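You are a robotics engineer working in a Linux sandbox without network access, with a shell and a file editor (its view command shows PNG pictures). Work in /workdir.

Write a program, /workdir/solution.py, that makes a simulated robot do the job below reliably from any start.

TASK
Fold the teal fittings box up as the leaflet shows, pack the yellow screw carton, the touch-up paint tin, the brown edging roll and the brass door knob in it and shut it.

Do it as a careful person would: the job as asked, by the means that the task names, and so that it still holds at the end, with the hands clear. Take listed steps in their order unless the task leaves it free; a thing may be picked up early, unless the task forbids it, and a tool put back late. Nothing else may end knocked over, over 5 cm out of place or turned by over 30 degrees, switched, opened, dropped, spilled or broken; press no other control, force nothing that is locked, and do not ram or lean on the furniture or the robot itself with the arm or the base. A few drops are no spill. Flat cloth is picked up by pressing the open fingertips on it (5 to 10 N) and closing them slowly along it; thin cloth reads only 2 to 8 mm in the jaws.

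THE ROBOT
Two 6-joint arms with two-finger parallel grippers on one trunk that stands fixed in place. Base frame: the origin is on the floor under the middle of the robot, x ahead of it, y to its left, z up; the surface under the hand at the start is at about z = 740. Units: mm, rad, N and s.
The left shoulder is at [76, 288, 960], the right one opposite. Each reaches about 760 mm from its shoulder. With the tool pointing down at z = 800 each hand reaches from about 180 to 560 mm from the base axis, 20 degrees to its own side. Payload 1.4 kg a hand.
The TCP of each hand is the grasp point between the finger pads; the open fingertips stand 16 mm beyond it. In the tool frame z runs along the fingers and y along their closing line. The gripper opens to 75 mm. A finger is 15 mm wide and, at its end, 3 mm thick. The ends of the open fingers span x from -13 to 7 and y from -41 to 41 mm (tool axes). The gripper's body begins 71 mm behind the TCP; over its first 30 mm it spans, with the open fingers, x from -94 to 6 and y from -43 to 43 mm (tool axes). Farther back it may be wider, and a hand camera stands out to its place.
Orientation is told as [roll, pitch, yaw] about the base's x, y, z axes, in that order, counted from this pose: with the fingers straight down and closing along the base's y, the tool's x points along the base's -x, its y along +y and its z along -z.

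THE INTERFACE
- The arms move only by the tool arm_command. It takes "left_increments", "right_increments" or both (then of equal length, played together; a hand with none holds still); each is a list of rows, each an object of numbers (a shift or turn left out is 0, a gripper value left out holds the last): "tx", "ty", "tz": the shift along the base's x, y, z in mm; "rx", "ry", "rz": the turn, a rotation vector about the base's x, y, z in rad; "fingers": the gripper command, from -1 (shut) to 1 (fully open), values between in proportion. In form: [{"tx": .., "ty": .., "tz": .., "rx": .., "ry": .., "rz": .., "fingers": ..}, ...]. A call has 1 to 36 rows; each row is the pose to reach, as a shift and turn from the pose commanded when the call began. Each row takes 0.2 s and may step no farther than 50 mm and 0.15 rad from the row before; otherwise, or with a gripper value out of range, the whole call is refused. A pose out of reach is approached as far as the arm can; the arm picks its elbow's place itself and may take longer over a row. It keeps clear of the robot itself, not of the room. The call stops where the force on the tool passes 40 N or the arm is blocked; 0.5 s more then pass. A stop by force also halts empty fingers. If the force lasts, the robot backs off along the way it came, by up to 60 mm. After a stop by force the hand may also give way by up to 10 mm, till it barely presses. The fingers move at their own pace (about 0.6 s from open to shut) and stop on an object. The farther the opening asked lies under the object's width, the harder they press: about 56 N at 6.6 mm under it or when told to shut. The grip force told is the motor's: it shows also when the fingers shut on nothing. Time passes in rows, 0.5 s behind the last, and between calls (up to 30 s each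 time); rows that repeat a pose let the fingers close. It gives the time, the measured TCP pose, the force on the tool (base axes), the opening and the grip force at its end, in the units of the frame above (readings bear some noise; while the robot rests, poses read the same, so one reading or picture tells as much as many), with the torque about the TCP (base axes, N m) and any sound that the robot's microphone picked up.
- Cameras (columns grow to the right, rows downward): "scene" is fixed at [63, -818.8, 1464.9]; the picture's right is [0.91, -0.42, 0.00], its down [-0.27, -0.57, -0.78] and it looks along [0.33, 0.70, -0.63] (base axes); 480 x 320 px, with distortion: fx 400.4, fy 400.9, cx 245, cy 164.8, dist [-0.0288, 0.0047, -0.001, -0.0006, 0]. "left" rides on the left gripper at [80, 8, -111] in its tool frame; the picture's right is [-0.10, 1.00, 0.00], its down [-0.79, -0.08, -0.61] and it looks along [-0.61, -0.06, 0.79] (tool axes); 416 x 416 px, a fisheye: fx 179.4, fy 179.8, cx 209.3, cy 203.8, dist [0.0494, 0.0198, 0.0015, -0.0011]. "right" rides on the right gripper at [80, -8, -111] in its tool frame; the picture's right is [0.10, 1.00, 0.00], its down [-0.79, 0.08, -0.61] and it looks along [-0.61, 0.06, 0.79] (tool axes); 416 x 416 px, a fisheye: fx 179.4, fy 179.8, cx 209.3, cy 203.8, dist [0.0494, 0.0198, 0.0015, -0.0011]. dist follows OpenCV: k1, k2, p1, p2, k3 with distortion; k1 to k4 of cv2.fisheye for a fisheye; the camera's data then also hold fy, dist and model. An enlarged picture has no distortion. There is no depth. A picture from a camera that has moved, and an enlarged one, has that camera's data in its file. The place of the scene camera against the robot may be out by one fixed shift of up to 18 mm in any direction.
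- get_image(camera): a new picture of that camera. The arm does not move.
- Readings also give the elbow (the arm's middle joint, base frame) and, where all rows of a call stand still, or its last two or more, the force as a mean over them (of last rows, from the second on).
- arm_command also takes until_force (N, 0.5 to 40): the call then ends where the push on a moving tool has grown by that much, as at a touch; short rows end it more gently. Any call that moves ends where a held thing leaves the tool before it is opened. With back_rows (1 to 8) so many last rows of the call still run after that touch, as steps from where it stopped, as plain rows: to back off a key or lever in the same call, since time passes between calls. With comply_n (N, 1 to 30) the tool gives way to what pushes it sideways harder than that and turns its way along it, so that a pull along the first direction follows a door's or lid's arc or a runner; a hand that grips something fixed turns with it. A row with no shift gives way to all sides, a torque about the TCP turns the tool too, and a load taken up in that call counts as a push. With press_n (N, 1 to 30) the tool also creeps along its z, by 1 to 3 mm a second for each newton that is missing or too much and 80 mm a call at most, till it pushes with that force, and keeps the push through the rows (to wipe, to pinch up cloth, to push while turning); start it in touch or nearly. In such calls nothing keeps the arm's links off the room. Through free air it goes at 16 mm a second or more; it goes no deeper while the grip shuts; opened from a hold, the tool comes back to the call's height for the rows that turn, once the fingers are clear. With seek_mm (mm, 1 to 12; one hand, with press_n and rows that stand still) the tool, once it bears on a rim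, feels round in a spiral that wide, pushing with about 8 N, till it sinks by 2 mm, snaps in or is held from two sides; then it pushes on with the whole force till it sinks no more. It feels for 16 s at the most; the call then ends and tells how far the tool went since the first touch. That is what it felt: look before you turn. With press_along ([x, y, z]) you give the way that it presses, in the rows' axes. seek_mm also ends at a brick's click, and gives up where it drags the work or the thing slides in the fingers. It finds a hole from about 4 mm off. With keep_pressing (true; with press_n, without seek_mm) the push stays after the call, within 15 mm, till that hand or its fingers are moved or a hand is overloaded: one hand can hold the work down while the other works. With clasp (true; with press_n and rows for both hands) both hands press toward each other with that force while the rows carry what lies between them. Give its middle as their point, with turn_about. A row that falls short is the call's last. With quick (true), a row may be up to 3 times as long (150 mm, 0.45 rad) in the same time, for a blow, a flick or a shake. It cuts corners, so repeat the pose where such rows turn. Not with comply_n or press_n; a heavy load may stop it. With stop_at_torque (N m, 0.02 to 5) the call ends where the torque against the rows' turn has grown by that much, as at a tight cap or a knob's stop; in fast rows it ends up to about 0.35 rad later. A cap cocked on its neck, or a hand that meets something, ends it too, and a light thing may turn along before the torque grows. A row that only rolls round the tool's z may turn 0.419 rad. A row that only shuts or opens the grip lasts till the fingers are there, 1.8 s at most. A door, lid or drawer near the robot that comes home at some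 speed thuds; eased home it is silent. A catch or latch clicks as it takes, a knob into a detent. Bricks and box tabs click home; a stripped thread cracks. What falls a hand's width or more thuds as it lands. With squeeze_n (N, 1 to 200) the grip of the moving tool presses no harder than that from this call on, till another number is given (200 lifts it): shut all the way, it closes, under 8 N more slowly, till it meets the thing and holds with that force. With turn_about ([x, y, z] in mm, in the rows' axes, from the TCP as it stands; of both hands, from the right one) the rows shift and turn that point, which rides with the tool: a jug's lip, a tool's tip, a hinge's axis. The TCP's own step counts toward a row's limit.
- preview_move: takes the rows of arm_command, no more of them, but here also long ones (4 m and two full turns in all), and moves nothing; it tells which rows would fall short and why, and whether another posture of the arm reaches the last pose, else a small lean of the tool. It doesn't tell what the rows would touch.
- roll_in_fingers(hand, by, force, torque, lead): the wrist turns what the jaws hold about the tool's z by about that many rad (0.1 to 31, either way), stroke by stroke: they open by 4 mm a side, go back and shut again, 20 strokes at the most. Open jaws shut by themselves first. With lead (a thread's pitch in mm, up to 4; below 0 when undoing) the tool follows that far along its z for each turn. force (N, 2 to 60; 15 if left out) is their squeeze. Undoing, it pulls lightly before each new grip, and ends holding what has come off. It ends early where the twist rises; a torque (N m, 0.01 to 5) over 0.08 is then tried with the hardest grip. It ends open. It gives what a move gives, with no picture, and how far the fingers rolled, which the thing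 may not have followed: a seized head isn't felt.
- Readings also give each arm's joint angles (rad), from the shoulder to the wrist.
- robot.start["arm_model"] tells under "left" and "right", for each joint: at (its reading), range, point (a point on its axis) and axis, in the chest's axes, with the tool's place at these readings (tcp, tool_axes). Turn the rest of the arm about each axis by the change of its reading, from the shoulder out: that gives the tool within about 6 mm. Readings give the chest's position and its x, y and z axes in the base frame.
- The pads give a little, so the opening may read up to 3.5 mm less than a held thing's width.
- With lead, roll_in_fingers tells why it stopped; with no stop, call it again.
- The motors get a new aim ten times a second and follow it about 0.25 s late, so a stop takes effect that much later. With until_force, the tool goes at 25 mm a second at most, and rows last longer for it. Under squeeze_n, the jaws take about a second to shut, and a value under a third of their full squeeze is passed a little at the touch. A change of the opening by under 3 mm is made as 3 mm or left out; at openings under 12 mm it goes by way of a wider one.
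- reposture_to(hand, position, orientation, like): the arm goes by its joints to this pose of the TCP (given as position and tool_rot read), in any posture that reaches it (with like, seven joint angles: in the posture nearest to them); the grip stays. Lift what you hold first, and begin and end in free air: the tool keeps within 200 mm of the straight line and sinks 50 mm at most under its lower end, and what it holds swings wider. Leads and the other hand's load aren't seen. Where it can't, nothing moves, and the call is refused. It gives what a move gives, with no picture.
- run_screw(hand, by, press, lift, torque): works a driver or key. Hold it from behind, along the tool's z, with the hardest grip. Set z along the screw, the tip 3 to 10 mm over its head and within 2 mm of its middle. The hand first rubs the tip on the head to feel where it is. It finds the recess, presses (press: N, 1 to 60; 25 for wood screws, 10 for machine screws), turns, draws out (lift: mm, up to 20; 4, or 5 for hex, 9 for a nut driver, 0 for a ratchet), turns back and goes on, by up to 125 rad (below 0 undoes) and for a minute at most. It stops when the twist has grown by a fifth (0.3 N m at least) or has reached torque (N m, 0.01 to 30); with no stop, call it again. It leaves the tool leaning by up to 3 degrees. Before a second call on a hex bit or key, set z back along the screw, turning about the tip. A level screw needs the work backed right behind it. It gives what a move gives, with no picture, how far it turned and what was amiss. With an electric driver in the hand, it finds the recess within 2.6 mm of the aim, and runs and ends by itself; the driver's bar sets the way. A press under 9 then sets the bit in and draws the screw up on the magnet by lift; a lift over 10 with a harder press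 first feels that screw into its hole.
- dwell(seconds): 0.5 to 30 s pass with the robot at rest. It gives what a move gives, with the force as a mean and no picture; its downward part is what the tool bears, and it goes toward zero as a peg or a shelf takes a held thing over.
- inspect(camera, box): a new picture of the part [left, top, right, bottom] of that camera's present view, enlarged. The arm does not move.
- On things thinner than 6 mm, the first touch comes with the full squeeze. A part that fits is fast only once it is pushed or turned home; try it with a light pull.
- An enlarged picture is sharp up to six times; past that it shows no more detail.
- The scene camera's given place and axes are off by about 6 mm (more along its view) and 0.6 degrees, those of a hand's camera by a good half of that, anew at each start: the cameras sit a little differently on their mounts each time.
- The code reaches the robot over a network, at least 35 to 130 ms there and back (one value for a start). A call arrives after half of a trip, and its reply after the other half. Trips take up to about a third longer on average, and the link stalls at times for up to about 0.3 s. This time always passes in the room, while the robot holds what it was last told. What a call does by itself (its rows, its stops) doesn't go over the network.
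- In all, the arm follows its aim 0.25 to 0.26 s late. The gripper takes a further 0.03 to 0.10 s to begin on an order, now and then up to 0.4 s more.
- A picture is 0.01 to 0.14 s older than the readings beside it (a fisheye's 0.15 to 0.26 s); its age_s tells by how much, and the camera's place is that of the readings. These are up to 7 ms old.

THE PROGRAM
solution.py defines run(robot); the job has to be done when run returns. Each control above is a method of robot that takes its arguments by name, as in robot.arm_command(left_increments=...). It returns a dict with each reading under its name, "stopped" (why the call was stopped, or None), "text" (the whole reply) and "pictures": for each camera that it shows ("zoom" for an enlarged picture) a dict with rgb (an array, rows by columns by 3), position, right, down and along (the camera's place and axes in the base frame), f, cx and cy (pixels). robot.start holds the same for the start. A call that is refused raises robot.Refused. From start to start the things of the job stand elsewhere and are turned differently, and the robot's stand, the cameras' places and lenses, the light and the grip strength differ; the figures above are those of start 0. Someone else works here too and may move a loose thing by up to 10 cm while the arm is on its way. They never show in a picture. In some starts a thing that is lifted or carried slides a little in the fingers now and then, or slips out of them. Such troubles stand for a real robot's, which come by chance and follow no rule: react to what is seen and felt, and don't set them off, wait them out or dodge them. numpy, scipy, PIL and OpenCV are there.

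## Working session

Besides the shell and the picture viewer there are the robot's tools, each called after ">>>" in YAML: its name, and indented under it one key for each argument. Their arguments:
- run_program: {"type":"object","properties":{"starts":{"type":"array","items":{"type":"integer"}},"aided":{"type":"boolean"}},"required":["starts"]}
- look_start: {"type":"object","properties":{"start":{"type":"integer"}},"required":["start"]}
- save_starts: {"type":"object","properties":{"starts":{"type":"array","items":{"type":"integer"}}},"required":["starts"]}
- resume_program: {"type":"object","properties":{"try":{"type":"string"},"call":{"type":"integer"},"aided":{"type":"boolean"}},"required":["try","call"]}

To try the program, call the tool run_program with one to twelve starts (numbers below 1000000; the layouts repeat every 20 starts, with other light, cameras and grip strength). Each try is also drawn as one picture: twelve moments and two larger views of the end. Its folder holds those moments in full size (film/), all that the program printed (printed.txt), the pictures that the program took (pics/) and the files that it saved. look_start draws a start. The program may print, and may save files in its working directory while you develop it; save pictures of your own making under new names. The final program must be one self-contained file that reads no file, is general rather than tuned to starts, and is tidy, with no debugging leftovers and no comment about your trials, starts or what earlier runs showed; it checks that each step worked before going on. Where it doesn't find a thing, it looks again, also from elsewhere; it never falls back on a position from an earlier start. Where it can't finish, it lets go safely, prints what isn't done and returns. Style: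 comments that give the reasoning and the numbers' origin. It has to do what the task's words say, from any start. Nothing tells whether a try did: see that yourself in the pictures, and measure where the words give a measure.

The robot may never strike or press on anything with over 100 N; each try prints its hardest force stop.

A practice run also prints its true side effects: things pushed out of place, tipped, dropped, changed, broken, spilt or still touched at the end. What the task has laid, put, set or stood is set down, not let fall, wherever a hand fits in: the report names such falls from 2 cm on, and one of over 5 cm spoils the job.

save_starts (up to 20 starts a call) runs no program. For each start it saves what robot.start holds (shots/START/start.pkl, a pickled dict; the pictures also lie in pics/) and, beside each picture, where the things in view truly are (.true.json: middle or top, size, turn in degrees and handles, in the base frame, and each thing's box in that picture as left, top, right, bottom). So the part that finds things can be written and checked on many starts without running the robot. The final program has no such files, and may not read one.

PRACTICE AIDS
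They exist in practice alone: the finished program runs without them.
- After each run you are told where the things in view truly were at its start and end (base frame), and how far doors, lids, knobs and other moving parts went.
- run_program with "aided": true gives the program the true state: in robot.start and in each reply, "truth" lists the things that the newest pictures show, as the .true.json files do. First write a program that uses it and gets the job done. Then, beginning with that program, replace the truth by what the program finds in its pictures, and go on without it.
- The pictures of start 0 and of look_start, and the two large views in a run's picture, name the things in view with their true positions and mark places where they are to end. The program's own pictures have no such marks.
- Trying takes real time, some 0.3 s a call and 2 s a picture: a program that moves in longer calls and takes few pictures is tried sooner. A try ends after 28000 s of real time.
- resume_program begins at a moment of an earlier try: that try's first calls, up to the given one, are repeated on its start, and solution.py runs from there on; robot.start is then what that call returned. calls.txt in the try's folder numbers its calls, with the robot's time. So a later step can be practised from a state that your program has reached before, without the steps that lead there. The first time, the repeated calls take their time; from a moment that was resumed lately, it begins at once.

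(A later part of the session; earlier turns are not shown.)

```bash
cd /workdir && cat src/p8_job.py
```

```text
# ---------------------------------------------------------------- the job

COMFORT = 4                                 # mm of margin with which a move is made without more ado
CARD_IN_JAWS = (0.9, 5)                     # the pads give, so 3 mm of card reads about 2
THING_SQUEEZE, PINCH_SQUEEZE = 25, 18


def pressing(newtons):
    return 0, 0, -newtons


class Job(Worker):
    def __init__(self, robot):
        super().__init__(robot)
        self.holds = {}                     # side: the part of the box that this hand holds
        self.carried = None                 # the arm, the thing's name and the grip on it
        self.packed = []
        self.locked = False

    # ------------------------------------------------------------ trying, and trying again

    def until(self, what, done, step, tries):
        """Repeat a step, which goes by what was last seen, until it has worked."""
        upset = False
        for _ in range(tries):
            try:
                if upset:
                    self.recover()
                    upset = False
                if done():
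                    return
                step()
            except Trouble as trouble:
                print(f'{what}: {trouble}')
                self.room.barred += trouble.barred
                upset = True
        if upset or not done():
            raise GiveUp(what)

    def release_all(self):
        """Stop pushing, put back what is carried, open the fingers and draw the hands out."""
        if self.carried:
            arm, name, grip = self.carried
            if arm.width > 10:
                self.put(table_pose(*self.room.things[name]) @ grip, 75)
            self.carried = None
        self.holds.clear()
        for arm in self.arms.values():
            tip, gap = arm.tip(), min(arm.width + 20, 75)
            if tip[2, 3] < TABLE + 100 or arm.width < 70:
                away = max(backed(tip, 35), raised(tip, 35), key=lambda pose: min(self.room.clearance(arm.side, pose, gap), 0))
                self.move(arm, [Way(tip), Way(raised(tip, 3), gap), Way(raised(tip, 3)), Way(away)], step=12, squeeze=200)
        for arm in self.arms.values():
            self.rest(arm)

    def recover(self):
        self.release_all()
        self.find_box()

    def best(self, choices, beside=None):
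        """The arm and the choice of the best option; a hand that isn't needed makes way."""
        option, rating = self.choose(choices, beside=beside)
        if rating < -15:
            raise Trouble('there is no room for the hand')
        if beside is None:
            self.rest(self.arms[-option.side])
        return self.arms[option.side], option.choice

    # ------------------------------------------------------------ holding and moving the box

    def grip_card(self, arm, pose):
        self.move(arm, self.way(pose, 0), step=5, hold=4)
        if not CARD_IN_JAWS[0] < arm.width < CARD_IN_JAWS[1]:
            raise Trouble(f'the {arm.name} fingers read {arm.width:.1f} mm, not a card')

    def let_go(self, arm):
        self.holds.pop(arm.side, None)
        pose = arm.aim()
        self.move(arm, [Way(pose, 24), Way(pose), Way(backed(pose, 30)), Way(backed(pose, 60), 75)], step=16)

    def travel(self, arm, goal, gap=None):
        if arm.side in self.holds:
            self.let_go(arm)
        super().travel(arm, goal, gap)

    def take_hold(self, choices):
        arm, (part, grip) = self.best(choices)
        self.hover(arm, backed(grip, 38), 40)
        self.move(arm, self.way(grip), step=13)
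        self.grip_card(arm, grip)
        self.holds[arm.side] = part

    def hold_side(self, side):
        """Have a hand keep the box still by the side next to it."""
        if self.holds.get(side) != SIDE_NEXT_TO[side]:
            self.take_hold(handle_options([SIDE_NEXT_TO[side]], self.box.angles, [side]))
        return self.arms[side]

    def comfort(self, needs, places):
        """At each place, how well the worst served need is served by its best option."""
        worst = np.full(len(places), float(AMPLE))
        for need in needs:
            best = np.full(len(places), -200.0)
            for option in sorted(need, key=lambda option: option.cost - option.free):
                # Only where it might do better than the options before it, and it would matter.
                open_ = best < np.minimum(worst, option.free - option.cost) - 1
                if open_.any():
                    best[open_] = np.maximum(best[open_], self.rate(option, np.array(places)[open_], self.room.things))
            worst = np.minimum(worst, best)
        return worst

    def bring(self, nominal, needs, ahead=(), holder=None):
        """Unless the needs are met where the box is, carry it to where they are, and if possible those ahead too.

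        A holder is the side of the hand that will have to hold the box there; if it can, it also carries it."""
        if holder:
            needs = needs + [handle_options([SIDE_NEXT_TO[holder]], self.box.angles, [holder])]
        raised_sides = [part for part in SIDES if self.box.angles[part] > SHALLOW_BELOW]
        for _ in range(3):
            start = self.box.place
            comfort = self.comfort(needs, [start])[0]
            if comfort >= COMFORT or not raised_sides:
                return
            places, card = nominal + PLACE_STEPS, card_points(self.box.angles)[::3]
            stations = [start[None], (start + places) / 2, places]
            handles = handle_options(raised_sides, self.box.angles)
            carrying = np.array([np.min(np.broadcast_arrays(*[self.rate(option, at, self.room.things) for at in stations]), 0)
                                 for option in handles])
            now, midway, there = (self.room.distance(apply(table_pose(*at.T), card), self.room.things).min(1) - 10
                                  for at in stations)
            # The base's middle stays 5 cm inside the table's edge; the lid's weight lies farther in.
            margins = np.min([self.comfort(needs, places), carrying.max(0) + 5, there, midway - min(now[0] - 12, 0),
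                              self.room.inside_edge(places) - 45], 0)
            later = np.clip(self.comfort(ahead, places), -8, 12) if ahead else 0
            best = np.argmax(2 * np.minimum(margins, 10) + later - norm(PLACE_STEPS * [1, 1, 3]) / 20)
            if margins[best] < comfort + 2:
                return
            wanted = [option.side == holder and option.choice[0] == SIDE_NEXT_TO[holder] for option in handles]
            option = handles[np.argmax(carrying[:, best] + 12 * np.array(wanted))]
            self.take_hold([option])
            path = np.linspace(self.box.place, places[best], 8)
            self.move(self.arms[option.side], [Way(pose) for pose in table_pose(*path.T) @ option.choice[1]],
                      step=16, turn=4, hold=1)
            self.eyes.expect_place(places[best], 8)
            self.look()

    # ------------------------------------------------------------ folding

    def working_on(self, part, result):
        """From here on the crease may be anywhere; the next look decides."""
        self.loose = Loose([part], np.arange(-3, 106, 3))
        self.eyes.expect(part, result, 5)

    def prise(self, part, arm, flip, tilt):
        def pose(roll, gap=75):
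            return prise_pose(part, flip, tilt, roll, gap)

        level = -2.3                        # the outer finger stands a card's thickness lower
        # An edge that lies on the table slips off past 17 degrees; once the finger gets under it, it stays.
        rolls, result = ((17,), 6) if self.box.angles[part] < 3.5 else ((12, 24), 16)
        self.hover(arm, raised(pose(level), 45), 75)
        self.move(arm, self.way(raised(pose(level), 12)))
        self.motion.settle(arm)
        self.working_on(part, result)
        self.move(arm, [self.way(pose(level)), self.way(pose(level), None, pressing(13))], step=6)
        self.move(arm, self.way(pose(level, 68), 0, pressing(19)), hold=5, squeeze=13)
        for roll in rolls:
            self.move(arm, self.way(pose(roll, arm.width - 1), None, pressing(19)), turn=3.5)
        eased = raised(arm.tip(), 6)
        self.move(arm, [Way(eased, 75), Way(eased), self.way(raised(pose(0), 60))], squeeze=200)

    def fold(self, part, arm, *choice):
        self.hover(arm, fold_plan(part, self.box.angles[part], *choice)[1][0], GRIP_GAP)
        radius, way_in, (start, top, end) = fold_plan(part, self.box.angles[part], *choice)

        def grip(angle):
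            return face_grip(part, FLAT, angle, radius, *choice)

        self.move(arm, self.way(way_in[1]))
        self.motion.settle(arm)
        self.working_on(part, 0.64 * (top - 12))
        self.move(arm, self.way(way_in[2]), step=7)
        self.crease(arm, grip, start, top, end, HOLD_SECONDS * (top == OVERFOLD))

    def crease(self, arm, grip, start, top, end, seconds):
        """Grip, fold, hold, and go back to about where the crease will stay before letting go."""
        self.grip_card(arm, grip(start))
        self.move(arm, self.ways(grip(sweep(start, top, 6))), step=15)
        if seconds:
            self.motion.call('dwell', seconds=seconds)
        self.move(arm, self.ways(grip(sweep(top, end, 6))), step=15)
        self.let_go(arm)

    def work_ahead(self, parts):
        """The needs of the steps that are left for these parts."""
        return [panel_options(part, {**self.box.angles, part: angle}) for part in parts for angle in (0, 17, 46)
                if angle > self.box.angles[part] - 10]

    def raise_panel(self, part, nominal, group):
        """One more step toward upright, for a side, a wing or the flap."""
        self.bring(nominal, [panel_options(part, self.box.angles)], self.work_ahead(group))
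        step = self.prise if self.box.angles[part] < PRISE_BELOW else self.fold
        arm, choice = self.best(panel_options(part, self.box.angles))
        step(part, arm, *choice)
        self.look()

    def fold_ear(self, part, side):
        self.bring(EARS_PLACE[side], [ear_options(ear, self.box.angles, side) for ear in EARS[side]
                                      if not self.is_folded(ear)], holder=-side)
        holder = self.hold_side(-side)
        arm, (flip, tilt, start) = self.best(ear_options(part, self.box.angles, side), holder.aim())

        def grip(angle):
            return ear_grip(part, self.box.angles, angle, flip, tilt)

        def entry():
            return make_pose(grip(start)[:3, :3], grip(self.box.angles[part])[:3, 3])

        self.hover(arm, backed(entry(), 38), 44)
        self.move(arm, self.way(entry()), step=12)
        self.working_on(part, SQUARE)
        self.crease(arm, grip, start, OVERFOLD, 88, HOLD_SECONDS)
        self.look(4)

    def is_folded(self, part):
        return self.box.angles[part] >= DONE_FROM

    def total(self, parts):
        return sum(self.box.angles[part] for part in parts)

    def working_on_front(self, result):
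        self.loose = Loose(FRONT, [(wall, top, inner) for wall in range(0, 91, 10)
                                   for top, inner in ((0, 0), (8, 12), (12, 28), (18, 45), (25, 65), (45, 72))])
        for part, angle in front_angles(result).items():
            self.eyes.expect(part, angle, 5)

    def curl_front(self):
        """Give the front's three creases enough of a set for a finger to get under the inner wall."""
        self.bring(FRONT_PLACE, [curl_options(self.box.angles)] + locking_needs(), holder=LEFT)
        holder = self.hold_side(LEFT)
        level = holder.aim()
        arm, choice = self.best(curl_options(self.box.angles), level)
        self.hover(arm, curl_entry(self.box.angles, *choice)[0], CURL_GAP)
        _, between, touching = curl_entry(self.box.angles, *choice)
        self.working_on_front(CURL_END)
        self.move(holder, Way(self.box.pose @ TIPPED @ np.linalg.inv(self.box.pose) @ level), step=8, turn=2.5, hold=1)
        self.move(arm, self.ways([between, touching]), step=10)
        self.motion.move({arm: self.way(curl_grip(CURL_START, *choice), 7), holder: Way(level)}, step=4, turn=2)
        self.crease(arm, lambda numbers: curl_grip(numbers, *choice), CURL_START, CURL_TOP, CURL_END, HOLD_SECONDS)
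        self.look()

    def press(self, arm, pose, newtons):
        self.hover(arm, raised(pose, 25), 0)
        self.move(arm, self.way(raised(pose, 8)), step=10)
        self.motion.settle(arm)
        self.move(arm, [self.way(pose), self.way(pose, None, pressing(newtons))], step=8, hold=1)

    def lift_off(self, arm):
        tip = arm.tip()
        self.move(arm, [Way(tip), Way(raised(tip, 70))], step=20)

    def roll_front(self, arm):
        """Roll the inner wall over and pinch it to the front wall."""
        rolling = rolling_ways(self.box.angles)
        first, gap, _ = rolling[0]
        beside = shift(-7 if gap else -18, 0, 3) @ first
        self.hover(arm, backed(beside, 40), gap)
        self.move(arm, self.way(beside), step=15)
        self.working_on_front((50, 12, 45))
        self.move(arm, [self.way(*way) for way in rolling], step=10)
        # The arm is soft, so the opening goes by the height that the fingers have truly got down to.
        for newtons in np.arange(3, 21, 2):
            height = min(arm.tip()[2, 3] - TABLE, 56)
            if height < PINCH_HEIGHT + 4:
                break
            gap = straddling_gap(height - 6)
            self.move(arm, self.way(straddle(height - 6, gap), gap, pressing(newtons)), step=6)
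        self.move(arm, [self.way(straddle(height, gap), gap, (3, 0, -5)) for gap in (30, 24, 19, 15)])
        self.move(arm, self.way(straddle(height, 10), 0), hold=4, squeeze=PINCH_SQUEEZE)
        if not 7 < arm.width < 18:
            raise Trouble(f'the fingers read {arm.width:.1f} mm, not the double wall')
        self.working_on_front((90, 55, 122))
        for part in SIDES + [ears[0] for ears in EARS.values()]:
            self.eyes.expect(part, 89, 2)

    def lock_front(self):
        """While one hand pinches the double wall, the other pushes its top down till the tabs click into their slots."""
        left, right = self.arms[LEFT], self.arms[RIGHT]
        self.bring(FRONT_PLACE, locking_needs())
        self.rest(right)
        self.press(left, BASE_PRESS, 12)
        self.roll_front(right)
        clicks, pinch = self.motion.clicks, right.aim()
        # The pinch's friction holds the wall up, so it drops as the fingers open.  Should the tabs
        # swing past their slots, the wall's top has at least been bent further for the next time.
        for aside in (0, 0, 3, -3):
            self.move(right, Way(pinch, 0), hold=3, squeeze=PINCH_SQUEEZE)
            self.lift_off(left)
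            self.press(left, shift(aside, 0, 0) @ WALL_PRESS, 24)
            self.move(right, Way(pinch, 15), hold=2)
            if self.motion.clicks > clicks:
                break
        self.move(right, [Way(pinch, 30), Way(pinch), Way(raised(pinch, 70))], squeeze=200)
        self.lift_off(left)
        self.locked = self.motion.clicks > clicks
        if self.locked:
            self.loose = None
            for part, angle in LOCKED.items():
                self.eyes.expect(part, angle, 1)
        self.look()

    def form_front(self):
        if self.total(FRONT) < 110 and apply(panel_frame('inner wall', self.box.angles), [-178.7, 0, 0])[2] < 42:
            self.curl_front()
        else:
            self.lock_front()

    def working_on_back(self):
        self.loose = Loose(BACK, [(wall, np.clip(wall + more, 0, 91)) for wall in range(0, 91, 6) for more in (-20, 0, 20)])

    def raise_back(self):
        self.bring(CLOSING_PLACE, [back_options(self.box.angles)], holder=RIGHT)
        holder = self.hold_side(RIGHT)
        arm, choice = self.best(back_options(self.box.angles), holder.aim())
        entry = face_grip('left wing', self.box.angles, self.box.angles['left wing'], 20, *choice)
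        self.hover(arm, backed(entry, 40), 30)
        self.move(arm, self.way(entry), step=12)
        self.working_on_back()
        self.crease(arm, lambda total: back_grip(self.box.angles, total, *choice), self.total(BACK), BACK_LIFT, 35, HOLD_SECONDS)
        for part in BACK:
            self.eyes.expect(part, 16, 5)
        self.look()

    def shut(self):
        """The flap would land on the wall, so the other hand tucks it in as the lid comes down."""
        left, right = self.arms[LEFT], self.arms[RIGHT]
        self.bring(CLOSING_PLACE, shutting_needs(self.box.angles))
        self.rest(right)
        start = self.total(BACK)
        self.hover(left, shift(15, 0, 0) @ lid_push(start, self.box.angles), 0)
        angles = self.box.angles

        def lid(total, push=NO_PUSH):
            return self.way(lid_push(total, angles), None, push)

        self.working_on_back()
        self.move(left, [lid(total) for total in sweep(start, 150, 6)], step=15)
        for part, angle in zip(BACK, (89, 58)):
            self.eyes.expect(part, angle, 4)
        self.hover(right, flap_push(-110, 85), 0)
        self.motion.move({left: lid(159), right: self.way(flap_push(-92, 76))}, step=12)
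        for arm in (left, right):
            self.motion.settle(arm)
        self.move(right, self.way(flap_push(-59, 76)), step=6)
        self.motion.move({left: lid(171), right: self.way(flap_push(-63, 62))}, step=3)
        if left.lag()[2] > 8:
            raise Trouble('the flap is caught on the wall')
        self.move(right, self.ways([flap_push(-90, 70), flap_push(-110, 110)]), step=15)
        self.move(left, [lid(180), lid(180, pressing(6))], step=5)
        self.lift_off(left)
        for part in BACK:
            self.eyes.expect(part, 90, 2)
        for arm in (right, left):
            self.rest(arm)
        self.look()

    # ------------------------------------------------------------ the things

    def spot_things(self, views):
        points = ground(MAP_X, MAP_Y, 0)
        allowed = (self.room.distance(points) > 15) & (self.room.inside_edge(points) > 0)
        for name, thing in THINGS.items():
            self.room.things.pop(name, None)
            place = None if name in self.packed else spot(thing, views, allowed)
            if place is not None:
                self.room.things[name] = place
                allowed = allowed & (norm(points[..., :2] - place[:2]) > 40)

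    def find_thing(self, name):
        """Look the table over again, with one hand and then with the other as well."""
        views = []
        for side in sorted(BOTH, key=lambda side: -side * THINGS[name].slot[1]):
            self.rest(self.arms[-side])
            views += self.tour(self.arms[side], HIGH_VIEWS)
            self.eyes.admit(views)
            self.spot_things(views)
            if name in self.room.things:
                return
        raise Trouble('it is not to be seen')

    def others(self, name):
        return [other for other in self.room.things if other != name]

    def pick_choices(self, name, packing):
        card = apply(np.linalg.inv(table_pose(*self.room.things[name])), self.box.points())
        return pick_options(THINGS[name], card, packing)

    def packing_grip(self, name):
        return self.choose(self.pick_choices(name, True), self.room.things[name], things=self.others(name))

    def pick(self, name, option):
        thing, place = THINGS[name], self.room.things[name]
        arm, (grip, width) = self.arms[option.side], option.choice
        self.rest(self.other(arm))
        self.travel(arm, table_pose(*place) @ raised(grip, 65), option.gap)
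        view = self.picture(arm)
        self.eyes.admit([view])
        seen, contrast = pinpoint(thing.near, view, place)
        if contrast < thing.near.least:
            del self.room.things[name]
            raise Trouble('it is no longer where it was')
        seen[2] = place[2] + (seen[2] - place[2] + 90) % 180 - 90
        self.room.things[name] = seen
        pose = table_pose(*seen) @ grip
        self.move(arm, Way(raised(pose, 32)))
        self.motion.settle(arm)
        self.move(arm, Way(pose), step=12)
        self.move(arm, Way(pose, 0), hold=6, squeeze=THING_SQUEEZE)
        if not -5 < arm.width - width < 3:
            raise Trouble(f'the fingers read {arm.width:.1f} mm, not its width')
        self.carried = arm, name, grip

    def put(self, pose, gap, over=62):
        """Set the carried thing down, coming from a height over its place, and take the hand away upward."""
        arm, name, _ = self.carried
        if over > 10:
            self.travel(arm, raised(pose, over))
            self.motion.settle(arm)
        self.move(arm, Way(pose), step=8, hold=1)
        self.carried = None
        if arm.width < THINGS[name].width - 8:
            self.room.things.pop(name)
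            raise Trouble('it has slipped out of the fingers')
        self.move(arm, [Way(pose, gap), Way(pose), Way(pose), Way(raised(pose, 50)), Way(raised(pose, 70), 75)],
                  step=12, squeeze=200)
        view = self.picture(arm)
        self.eyes.admit([view])
        return view

    def is_parked(self, name):
        if name not in self.room.things:
            return False
        return abs(self.room.things[name][1]) > 360 and self.packing_grip(name)[1] > COMFORT

    def parking_plan(self, name, option):
        """The score of the best parking spot for this grip, and the path there."""
        start, others = self.room.things[name], self.others(name)
        spots = ground(np.arange(340, 521, 20), np.arange(400, 521, 20) * option.side, 0).reshape(-1, 3)
        # The thing is set down with the fingers facing away from the arm's foot, as is easiest to take it again.
        facing = np.arctan2(-option.choice.pose[1, 0], -option.choice.pose[0, 0])
        turn = np.degrees(np.arctan2(spots[:, 1] - FOOT * option.side, spots[:, 0] - 60) - facing) - start[2]
        spots[:, 2] = start[2] + (turn + 180) % 360 - 180
        paths = np.linspace(start, spots, 7)
        margins = np.min([self.rate(option, paths.reshape(-1, 3)).reshape(7, -1).min(0),
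                          self.rate(option, [start], others).repeat(len(spots)), self.room.inside_edge(spots) - 50,
                          self.room.distance(spots, others) - 65, self.room.bare[cell_of(spots)] - 25], 0)
        scores = np.minimum(margins, 15) - norm(spots[:, :2] - start[:2]) / 25
        return scores.max(), option, spots[scores.argmax()]

    def park(self, name):
        """The box needs the middle of the table, so the thing waits at the side; it is carried just above the top."""
        if name not in self.room.things:
            return self.find_thing(name)
        start, others = self.room.things[name], self.others(name)
        choices = [option for option in self.pick_choices(name, False) if self.rate(option, [start], others)[0] > -20]
        if not choices:
            raise Trouble('it is out of reach')
        _, option, goal = max((self.parking_plan(name, option) for option in choices), key=lambda plan: plan[0])
        arm, grip = self.arms[option.side], option.choice.pose
        self.pick(name, option)
        path = np.linspace(self.room.things[name], goal, 12)
        height = 9 if self.room.distance(path[1:], others).min() > 45 else 42
        self.move(arm, [Way(pose) for pose in raised(table_pose(*path.T) @ grip, height)], step=20)
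        self.motion.settle(arm)
        self.room.things[name] = goal
        view = self.put(table_pose(*goal) @ grip, 75, over=0)
        seen, contrast = pinpoint(THINGS[name].near, view, goal)
        if contrast < THINGS[name].near.least:
            del self.room.things[name]
            raise Trouble('it is not where it was put')
        self.room.things[name] = seen

    def pack(self, name):
        if not self.is_parked(name):
            return self.park(name)
        thing, (option, _) = THINGS[name], self.packing_grip(name)
        slots = slot_options(thing, self.box.angles, option.side)
        self.bring(CLOSING_PLACE, [slots])
        arm, slot = self.best(slots)
        self.pick(name, option)
        self.hover(arm, raised(slot, 62), None)
        view = self.put(self.box.pose @ slot, thing.width + 9)
        del self.room.things[name]
        self.packed.append(name)
        self.check_packed(name, view)

    def check_packed(self, name, view):
        pass

    # ------------------------------------------------------------ all of it

    def steps(self):
        """What is to be done, in order: its name, the test that it is done, a step toward it and how many steps it may take."""
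        yield 'finding the box', lambda: self.room.charted, lambda: self.spot_things(self.survey()), 3
        for name in THINGS:
            yield f'moving the {name} aside', partial(self.is_parked, name), partial(self.park, name), 5
        # The first side has to be raised where the blank lies; from then on it is a handle.
        for part in sorted(SIDES, key=lambda part: -self.choose(prise_options(part, FLAT))[1]):
            yield f'folding the {part} up', partial(self.is_folded, part), \
                partial(self.raise_panel, part, SIDES_PLACE, SIDES), 14
        for side in BOTH:
            for part in EARS[side]:
                yield f'folding the {part} in', partial(self.is_folded, part), partial(self.fold_ear, part, side), 5
        yield 'locking the front wall', lambda: self.locked, self.form_front, 8
        for part in LID_FLAPS:
            yield f'folding the {part} in', partial(self.is_folded, part), \
                partial(self.raise_panel, part, LID_PLACE, LID_FLAPS), 14
        yield 'raising the back wall', lambda: self.total(BACK) >= 13, self.raise_back, 4
        for name in THINGS:
            yield f'packing the {name}', lambda name=name: name in self.packed, partial(self.pack, name), 6
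        yield 'shutting the lid', lambda: self.total(BACK) >= 176, self.shut, 5


def run(robot):
    job = Job(robot)
    steps = job.steps()
    try:
        for step in steps:
            job.until(*step)
        print('The box is folded, packed and shut.')
    except GiveUp as step:
        print('Not done:', ', '.join([str(step)] + [name for name, *_ in steps]))
    for _ in range(3):
        try:
            return job.release_all()
        except Trouble as trouble:
            print(f'letting go: {trouble}')
```

```bash
cd /workdir && cat src/p7_moves.py
```

```text
# ---------------------------------------------------------------- the moves, in the box's frame

# A crease keeps about 0.64 (fold - 12) degrees of a fold that is held for 10 s, so square takes a fold of 146.
OVERFOLD, HOLD_SECONDS, SQUARE = 146, 10, 86
DONE_FROM = 79                              # the next panels push a crease the rest of the way
SIDE_NEXT_TO = {LEFT: 'left side', RIGHT: 'right side'}
SIDES = list(SIDE_NEXT_TO.values())
EARS = {side: [f'{name} front ear', f'{name} back ear'] for side, name in SIDE_NAME.items()}
FRONT = ['front wall', 'wall top', 'inner wall']
LID_FLAPS = ['left wing', 'right wing', 'flap']
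BACK = ['back wall', 'lid']
FLAT = dict.fromkeys(CREASES, 0)
LOCKED = {**dict.fromkeys(SIDES + [EARS[LEFT][0], EARS[RIGHT][0]], 89.5), **dict(zip(FRONT, (89.5, 87, 93)))}
FLIPS = (1, -1)


def across_crease(flip, tilt):
    """Fingers down and closing across a crease; flip says which way along it they face."""
    return pointing(90 - 90 * flip, tilt)


def face_grip(part, angles, angle, radius, flip, tilt, along=0):
    """The fingers on both faces of a panel folded by an angle, coming from its free edge, leaning by tilt."""
    return (crease_frame(part, angles) @ rot(0, angle) @ shift(along, radius, 0) @ rot(0, -90)
            @ across_crease(flip, tilt))


# A flat panel can't be gripped.  One finger presses on its neighbour, the other stands on the table
# beyond its edge; squeezing and rolling about the first lifts that edge.

def prise_pose(part, flip, tilt, roll, gap):
    inner_finger = shift(0, PANELS[part].length - 68, CARD / 2 + 4 * sind(tilt))
    return PANELS[part].hinge @ inner_finger @ rot(0, roll) @ shift(0, gap / 2, 0) @ across_crease(flip, tilt)


def prise_options(part, angles):
    card, choices = card_points(angles), []
    for flip, tilt in itertools.product(FLIPS, (0, 8, 15, 22)):
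        poses = [prise_pose(part, flip, tilt, roll, 75) for roll in (0, 24)]
        choices += options(BOTH, poses + [raised(poses[0], 50)], 75, card, abs(tilt - 13) / 3, (flip, tilt))
    return choices


# Lower than 50 degrees the hand would lie on the table, so a low panel is taken at that slope, by a
# finger slid under its edge as deep as the table allows, and is then folded only far enough for a deep grip.
LOWEST_GRIP, PRISE_BELOW, SHALLOW_BELOW, GRIP_GAP = 50, 13, 35, 26


def fold_plan(part, angle, flip, tilt, along):
    """The grip's radius, the poses of the way in, and the angles to grip at, fold to and let go at."""
    length, slope = PANELS[part].length, max(angle, LOWEST_GRIP)
    depth = min(22, (length * sind(angle) - 4.5) / sind(slope) - 5 * sind(tilt))
    shallow = angle < SHALLOW_BELOW
    edge = shift(along, length * cosd(angle), length * sind(angle))
    entry = edge @ rot(0, slope) @ shift(0, -depth, shallow * (GRIP_GAP / 2 - 3)) @ rot(0, -90) @ across_crease(flip, tilt)
    if shallow:
        offsets = [(0, 14, 30), (0, 14, 0), (0, 0, 0)]
    else:
        offsets = np.outer([depth + 25, depth + 8, 0], [0, cosd(slope), sind(slope)])
    way_in = PANELS[part].hinge @ shift(*np.transpose(offsets)) @ entry
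    return length - depth, way_in, (slope, 95, 55) if shallow else (slope, OVERFOLD, 88)


def fold_options(part, angles):
    card, choices = card_points(angles, moved_by([part])), []
    for flip, tilt, along in itertools.product(FLIPS, (0, 15, 25, 32, 38, 44), (0, -16, 16)):
        radius, way_in, (start, top, _) = fold_plan(part, angles[part], flip, tilt, along)
        poses = [way_in[0], *face_grip(part, FLAT, sweep(start, top, 25), radius, flip, tilt, along)]
        # A shallow grip holds less card the more it leans.
        cost = tilt / 6 + max(tilt - 38, 0) if angles[part] < SHALLOW_BELOW else tilt / 25
        choices += options(BOTH, poses, GRIP_GAP, card, cost + abs(along) / 8, (flip, tilt, along))
    return choices


def panel_options(part, angles):
    return (prise_options if angles[part] < PRISE_BELOW else fold_options)(part, angles)


def handle(part, angle, flip, tilt):
    """A raised side is the box's handle."""
    return face_grip(part, FLAT, 90 if angle > 70 else max(angle, LOWEST_GRIP), 25.5, flip, tilt)


def handle_options(parts, angles, sides=BOTH):
    choices = []
    for part, flip, tilt in itertools.product(parts, FLIPS, (-15, 0, 15, 30)):
        grip = handle(part, angles[part], flip, tilt)
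        choices += options(sides, [grip, backed(grip, 45)], 40, card_points(angles, moved_by([part])),
                           abs(tilt - 10) / 8, (part, grip))
    return choices


def ear_grip(part, angles, angle, flip, tilt):
    """An ear is gripped from above, 38 mm out, so that the hand turns about an upright axis."""
    return face_grip(part, angles, angle, 38, flip, tilt)


def ear_options(part, angles, side):
    card, choices = card_points(angles, [part]), []
    upward = np.sign(crease_frame(part, angles)[2, 0])
    # Where the wrist can't turn all the way, the grip starts ahead by a lead and pulls the ear into line.
    for flip, lean, lead in itertools.product(FLIPS, (-20, -10, 0, 10, 20), (0, 15, 30)):
        tilt, start = lean - 90 * flip * upward, max(angles[part], lead)
        poses = ear_grip(part, angles, np.linspace(start, OVERFOLD, 4), flip, tilt)
        choices += options([side], [backed(poses[0], 45), *poses], 30, card, (abs(lean) + lead) / 10, (flip, tilt, start))
    return choices


# The front wall, its top and the inner wall curl up together.  The tray is tipped to lift their free edge for a grip.
TIPPED = shift(76.5, 0, 1) @ rot(1, 9) @ shift(-76.5, 0, 0)


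# Their angles when gripped, when held in the fold and when let go.
CURL_START, CURL_TOP, CURL_END = np.array([(17, 11, 23), (60, 11, 25), (31, 2, 10)])
CURL_GAP = 40


def front_angles(numbers):
    return dict(zip(FRONT, np.transpose(numbers)))


def curl_grip(numbers, flip, tilt):
    angles = front_angles(numbers)
    return face_grip('inner wall', angles, angles['inner wall'], 26, flip, tilt, along=-20)


def curl_entry(angles, flip, tilt):
    """From afar, with the fingers on either side of the lifted edge, and with the lower finger touching it."""
    edge = apply(TIPPED @ panel_frame('inner wall', angles), [-178.7, -20, CARD / 2])
    pose = make_pose(curl_grip(CURL_START, flip, tilt)[:3, :3], edge)
    slope = CURL_START.sum()
    inward, upward = np.array([cosd(slope), 0, -sind(slope)]), np.array([sind(slope), 0, cosd(slope)])
    return [shift(*depth * inward + rise * upward) @ pose for depth, rise in ((-25, 4), (22, 4), (22, CURL_GAP / 2 - 2))]


def curl_options(angles):
    card, choices = card_points(angles, FRONT), []
    for flip, tilt in itertools.product(FLIPS, (0, 10, 20, 30)):
        poses = [*curl_entry(angles, flip, tilt), *curl_grip([CURL_START, CURL_TOP], flip, tilt),
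                 backed(curl_grip(CURL_END, flip, tilt), 30)]
        choices += options([RIGHT], poses, CURL_GAP, card, tilt / 5, (flip, tilt))
    return choices


# How the three creases share a growing turn when the inner wall is pushed from outside.
ROLL = np.array([(60, 12, 21), (86, 19, 30), (90, 26, 43), (90, 30, 55)])
ROLLING_V, ROLLING_TILT = -66, 20
OVERLAP = 14                                # the finger does not slide on card, so it keeps the leverage that it starts with
PINCH_HEIGHT = 24
BASE_PRESS = shift(35, 25, CARD) @ pointing(-30, 8, -24)
WALL_PRESS = shift(-71, 68, 54) @ pointing(-10, -2, -14)     # the tips' long side lies across the wall


def rolling_way(numbers):
    """One finger pushes the inner wall up and over, first by its edge, then by its face; the other comes to lie outside."""
    wall, total = panel_frame('inner wall', front_angles(numbers)), sum(numbers)
    edge, to_crease, inward = apply(wall, [-178.7, ROLLING_V, CARD / 2]), wall[:3, 0], wall[:3, 2]
    hand = pointing(90, ROLLING_TILT, -np.interp(total, [60, 170], [20, 0]))
    along_fingers, toward_lid = hand[:3, 2], -hand[:3, 1]
    finger = edge + (OVERLAP * along_fingers - 4 * toward_lid if total < 80 else OVERLAP * to_crease - 3.5 * inward)
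    gap = min(np.interp(total, [150, 175], [0, 50]), max(finger[0] + 76.5 + 13, 0))
    return shift(*finger - toward_lid * gap / 2) @ hand, gap, inward * np.interp(total, [16, 130, 170], [0.8, 2.5, 5])


def rolling_ways(angles):
    if angles['wall top'] + angles['inner wall'] > 85:
        return [hooking_way(angle) for angle in sweep(angles['front wall'], 90, 8)]
    start = np.minimum([angles[part] for part in FRONT], ROLL[-2])
    stations = np.vstack([start, np.maximum(ROLL, start)])
    return [rolling_way(numbers) for a, b in zip(stations, stations[1:])
            for numbers in np.linspace(a, b, int((b - a).sum() / 8) + 1, endpoint=False)] + [rolling_way(ROLL[-1])]


def hooking_way(angle):
    """Once the inner wall is bent right over, the outer finger swings the front wall up by its top corner."""
    hand = pointing(90, ROLLING_TILT, -np.interp(angle, [65, 90], [30, 8]))
    corner = apply(panel_frame('front wall', {'front wall': angle}), [-124.6, ROLLING_V, 0])
    return shift(*corner + 10 * hand[:3, 2] - 20 * hand[:3, 1]) @ hand, 40, 3.5 * np.array([sind(angle), 0, cosd(angle)])


def straddle(height, gap):
    """The fingers on either side of both walls; the outer one stays off the front wall till they close."""
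    outer = np.interp(gap, [24, 37, 47], [-1.5, -8, -12])
    return shift(-76.5 + outer + gap / 2, ROLLING_V, height) @ pointing(90, ROLLING_TILT)


def straddling_gap(height):
    """Any wider, the inner wall would swing back up; any narrower, the fingers would stick on the walls."""
    return np.interp(height, [24, 44], [37, 47])


def back_angles(total):
    return {'back wall': np.minimum(total, 90), 'lid': np.maximum(total - 90, 0)}


BACK_LIFT = 75


def back_grip(angles, total, flip, tilt):
    """The left wing is the handle for the lid and the back wall."""
    return face_grip('left wing', {**angles, **back_angles(total)}, angles['left wing'], 20, flip, tilt)


def back_options(angles):
    card, choices = card_points(angles, moved_by(BACK)), []
    for flip, tilt in itertools.product(FLIPS, (-30, -20, -10, 0, 10, 20, 30)):
        poses = back_grip(angles, np.linspace(0, BACK_LIFT, 4), flip, tilt)
        choices += options([LEFT], [backed(poses[0], 45), *poses], 30, card, abs(tilt) / 10, (flip, tilt))
    return choices


GRIP_HEIGHT = 9                             # of the fingertips over a thing's underside
PACKING_TILT = 20
Grip = namedtuple('Grip', 'pose width')


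def pick_options(thing, card, packing):
    """In the thing's own frame.  For packing there is one lean, and the carton is taken across its width."""
    if len(thing.near.half) == 1:
        ways = [(heading, thing.width) for heading in range(0, 360, 20)]
    else:
        ways = [(heading, 2 * thing.near.half[heading % 180 == 0]) for heading in range(0, 360, 180 if packing else 90)]
    choices = []
    for (heading, width), tilt in itertools.product(ways, [PACKING_TILT] if packing else (20, 10, 30, 0, 38, -12, -24)):
        pose = shift(0, 0, GRIP_HEIGHT) @ pointing(heading, tilt)
        choices += options(BOTH, [pose, raised(pose, 65)], min(width + 24, 75), card,
                           abs(tilt - 15) / 5 + (width - thing.width) / 2, Grip(pose, width))
    return choices


def slot_options(thing, angles, side):
    """The left pair is gripped along the box and the right pair across it: there the fingers have room."""
    card, choices = card_points(angles), []
    for heading in (-90, 90) if thing.slot[1] > 0 else (0, 180):
        grip = shift(*thing.slot, CARD + 0.5 + GRIP_HEIGHT) @ pointing(heading, PACKING_TILT)
        choices += options([side], [grip, raised(grip, 62)], thing.width + 9, card, 0, grip)
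    return choices


PUSH_V, FLAP_V = 40, -50


def lid_push(total, start):
    """Shut fingers push the lid up by its far edge and then down by its face; the back wall takes most of the turn first."""
    wall = min(88 + 2 * np.clip((total - 140) / 15, 0, 1), start['back wall'] + 0.85 * (total - sum(map(start.get, BACK))))
    lid = panel_frame('lid', {'back wall': wall, 'lid': total - wall})
    hand = pointing(-90, np.interp(total, [15, 95], [38, 15]), -np.interp(total, [15, 95, 170], [35, 5, 8]))
    if total <= 90:
        finger = apply(lid, [269, PUSH_V, 0]) + 20 * hand[:3, 2] + 4.5 * hand[:3, 1]
    else:
        finger = apply(lid, [np.interp(total, [90, 150], [248, 215]), PUSH_V, 0]) + 3 * sind(total) * hand[:3, 1]
    return shift(*finger) @ hand


def flap_push(u, z):
    return shift(u, FLAP_V, z) @ pointing(90, 0, -35)


def one_option(side, poses, gap=0):
    return [Option(side, np.array(poses), gap, AMPLE, 0, None)]


# Where the box (x, y, yaw) leaves the arms most room on a clear table, for each part of the work.
SIDES_PLACE, FRONT_PLACE, LID_PLACE, CLOSING_PLACE = (380, 0, 0), (430, 30, 38), (290, -120, 45), (385, -10, 45)
EARS_PLACE = {LEFT: (415, 0, 13), RIGHT: (415, 0, -13)}
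PLACE_STEPS = np.array(list(itertools.product(np.arange(-30, 91, 15), np.arange(-90, 121, 30), np.arange(-30, 31, 7.5))))


def locking_needs():
    rolling = [rolling_way(numbers)[0] for numbers in (CURL_END, *ROLL[1::2])] + [straddle(PINCH_HEIGHT, 10)]
    return [one_option(RIGHT, rolling, 30), one_option(LEFT, [BASE_PRESS, WALL_PRESS, raised(WALL_PRESS, 40)])]


def shutting_needs(angles):
    start = angles['back wall'] + angles['lid']
    return [one_option(LEFT, [lid_push(total, angles) for total in np.linspace(start, 180, 6)]),
            one_option(RIGHT, [flap_push(-95, 76), flap_push(-60, 62)])]
```

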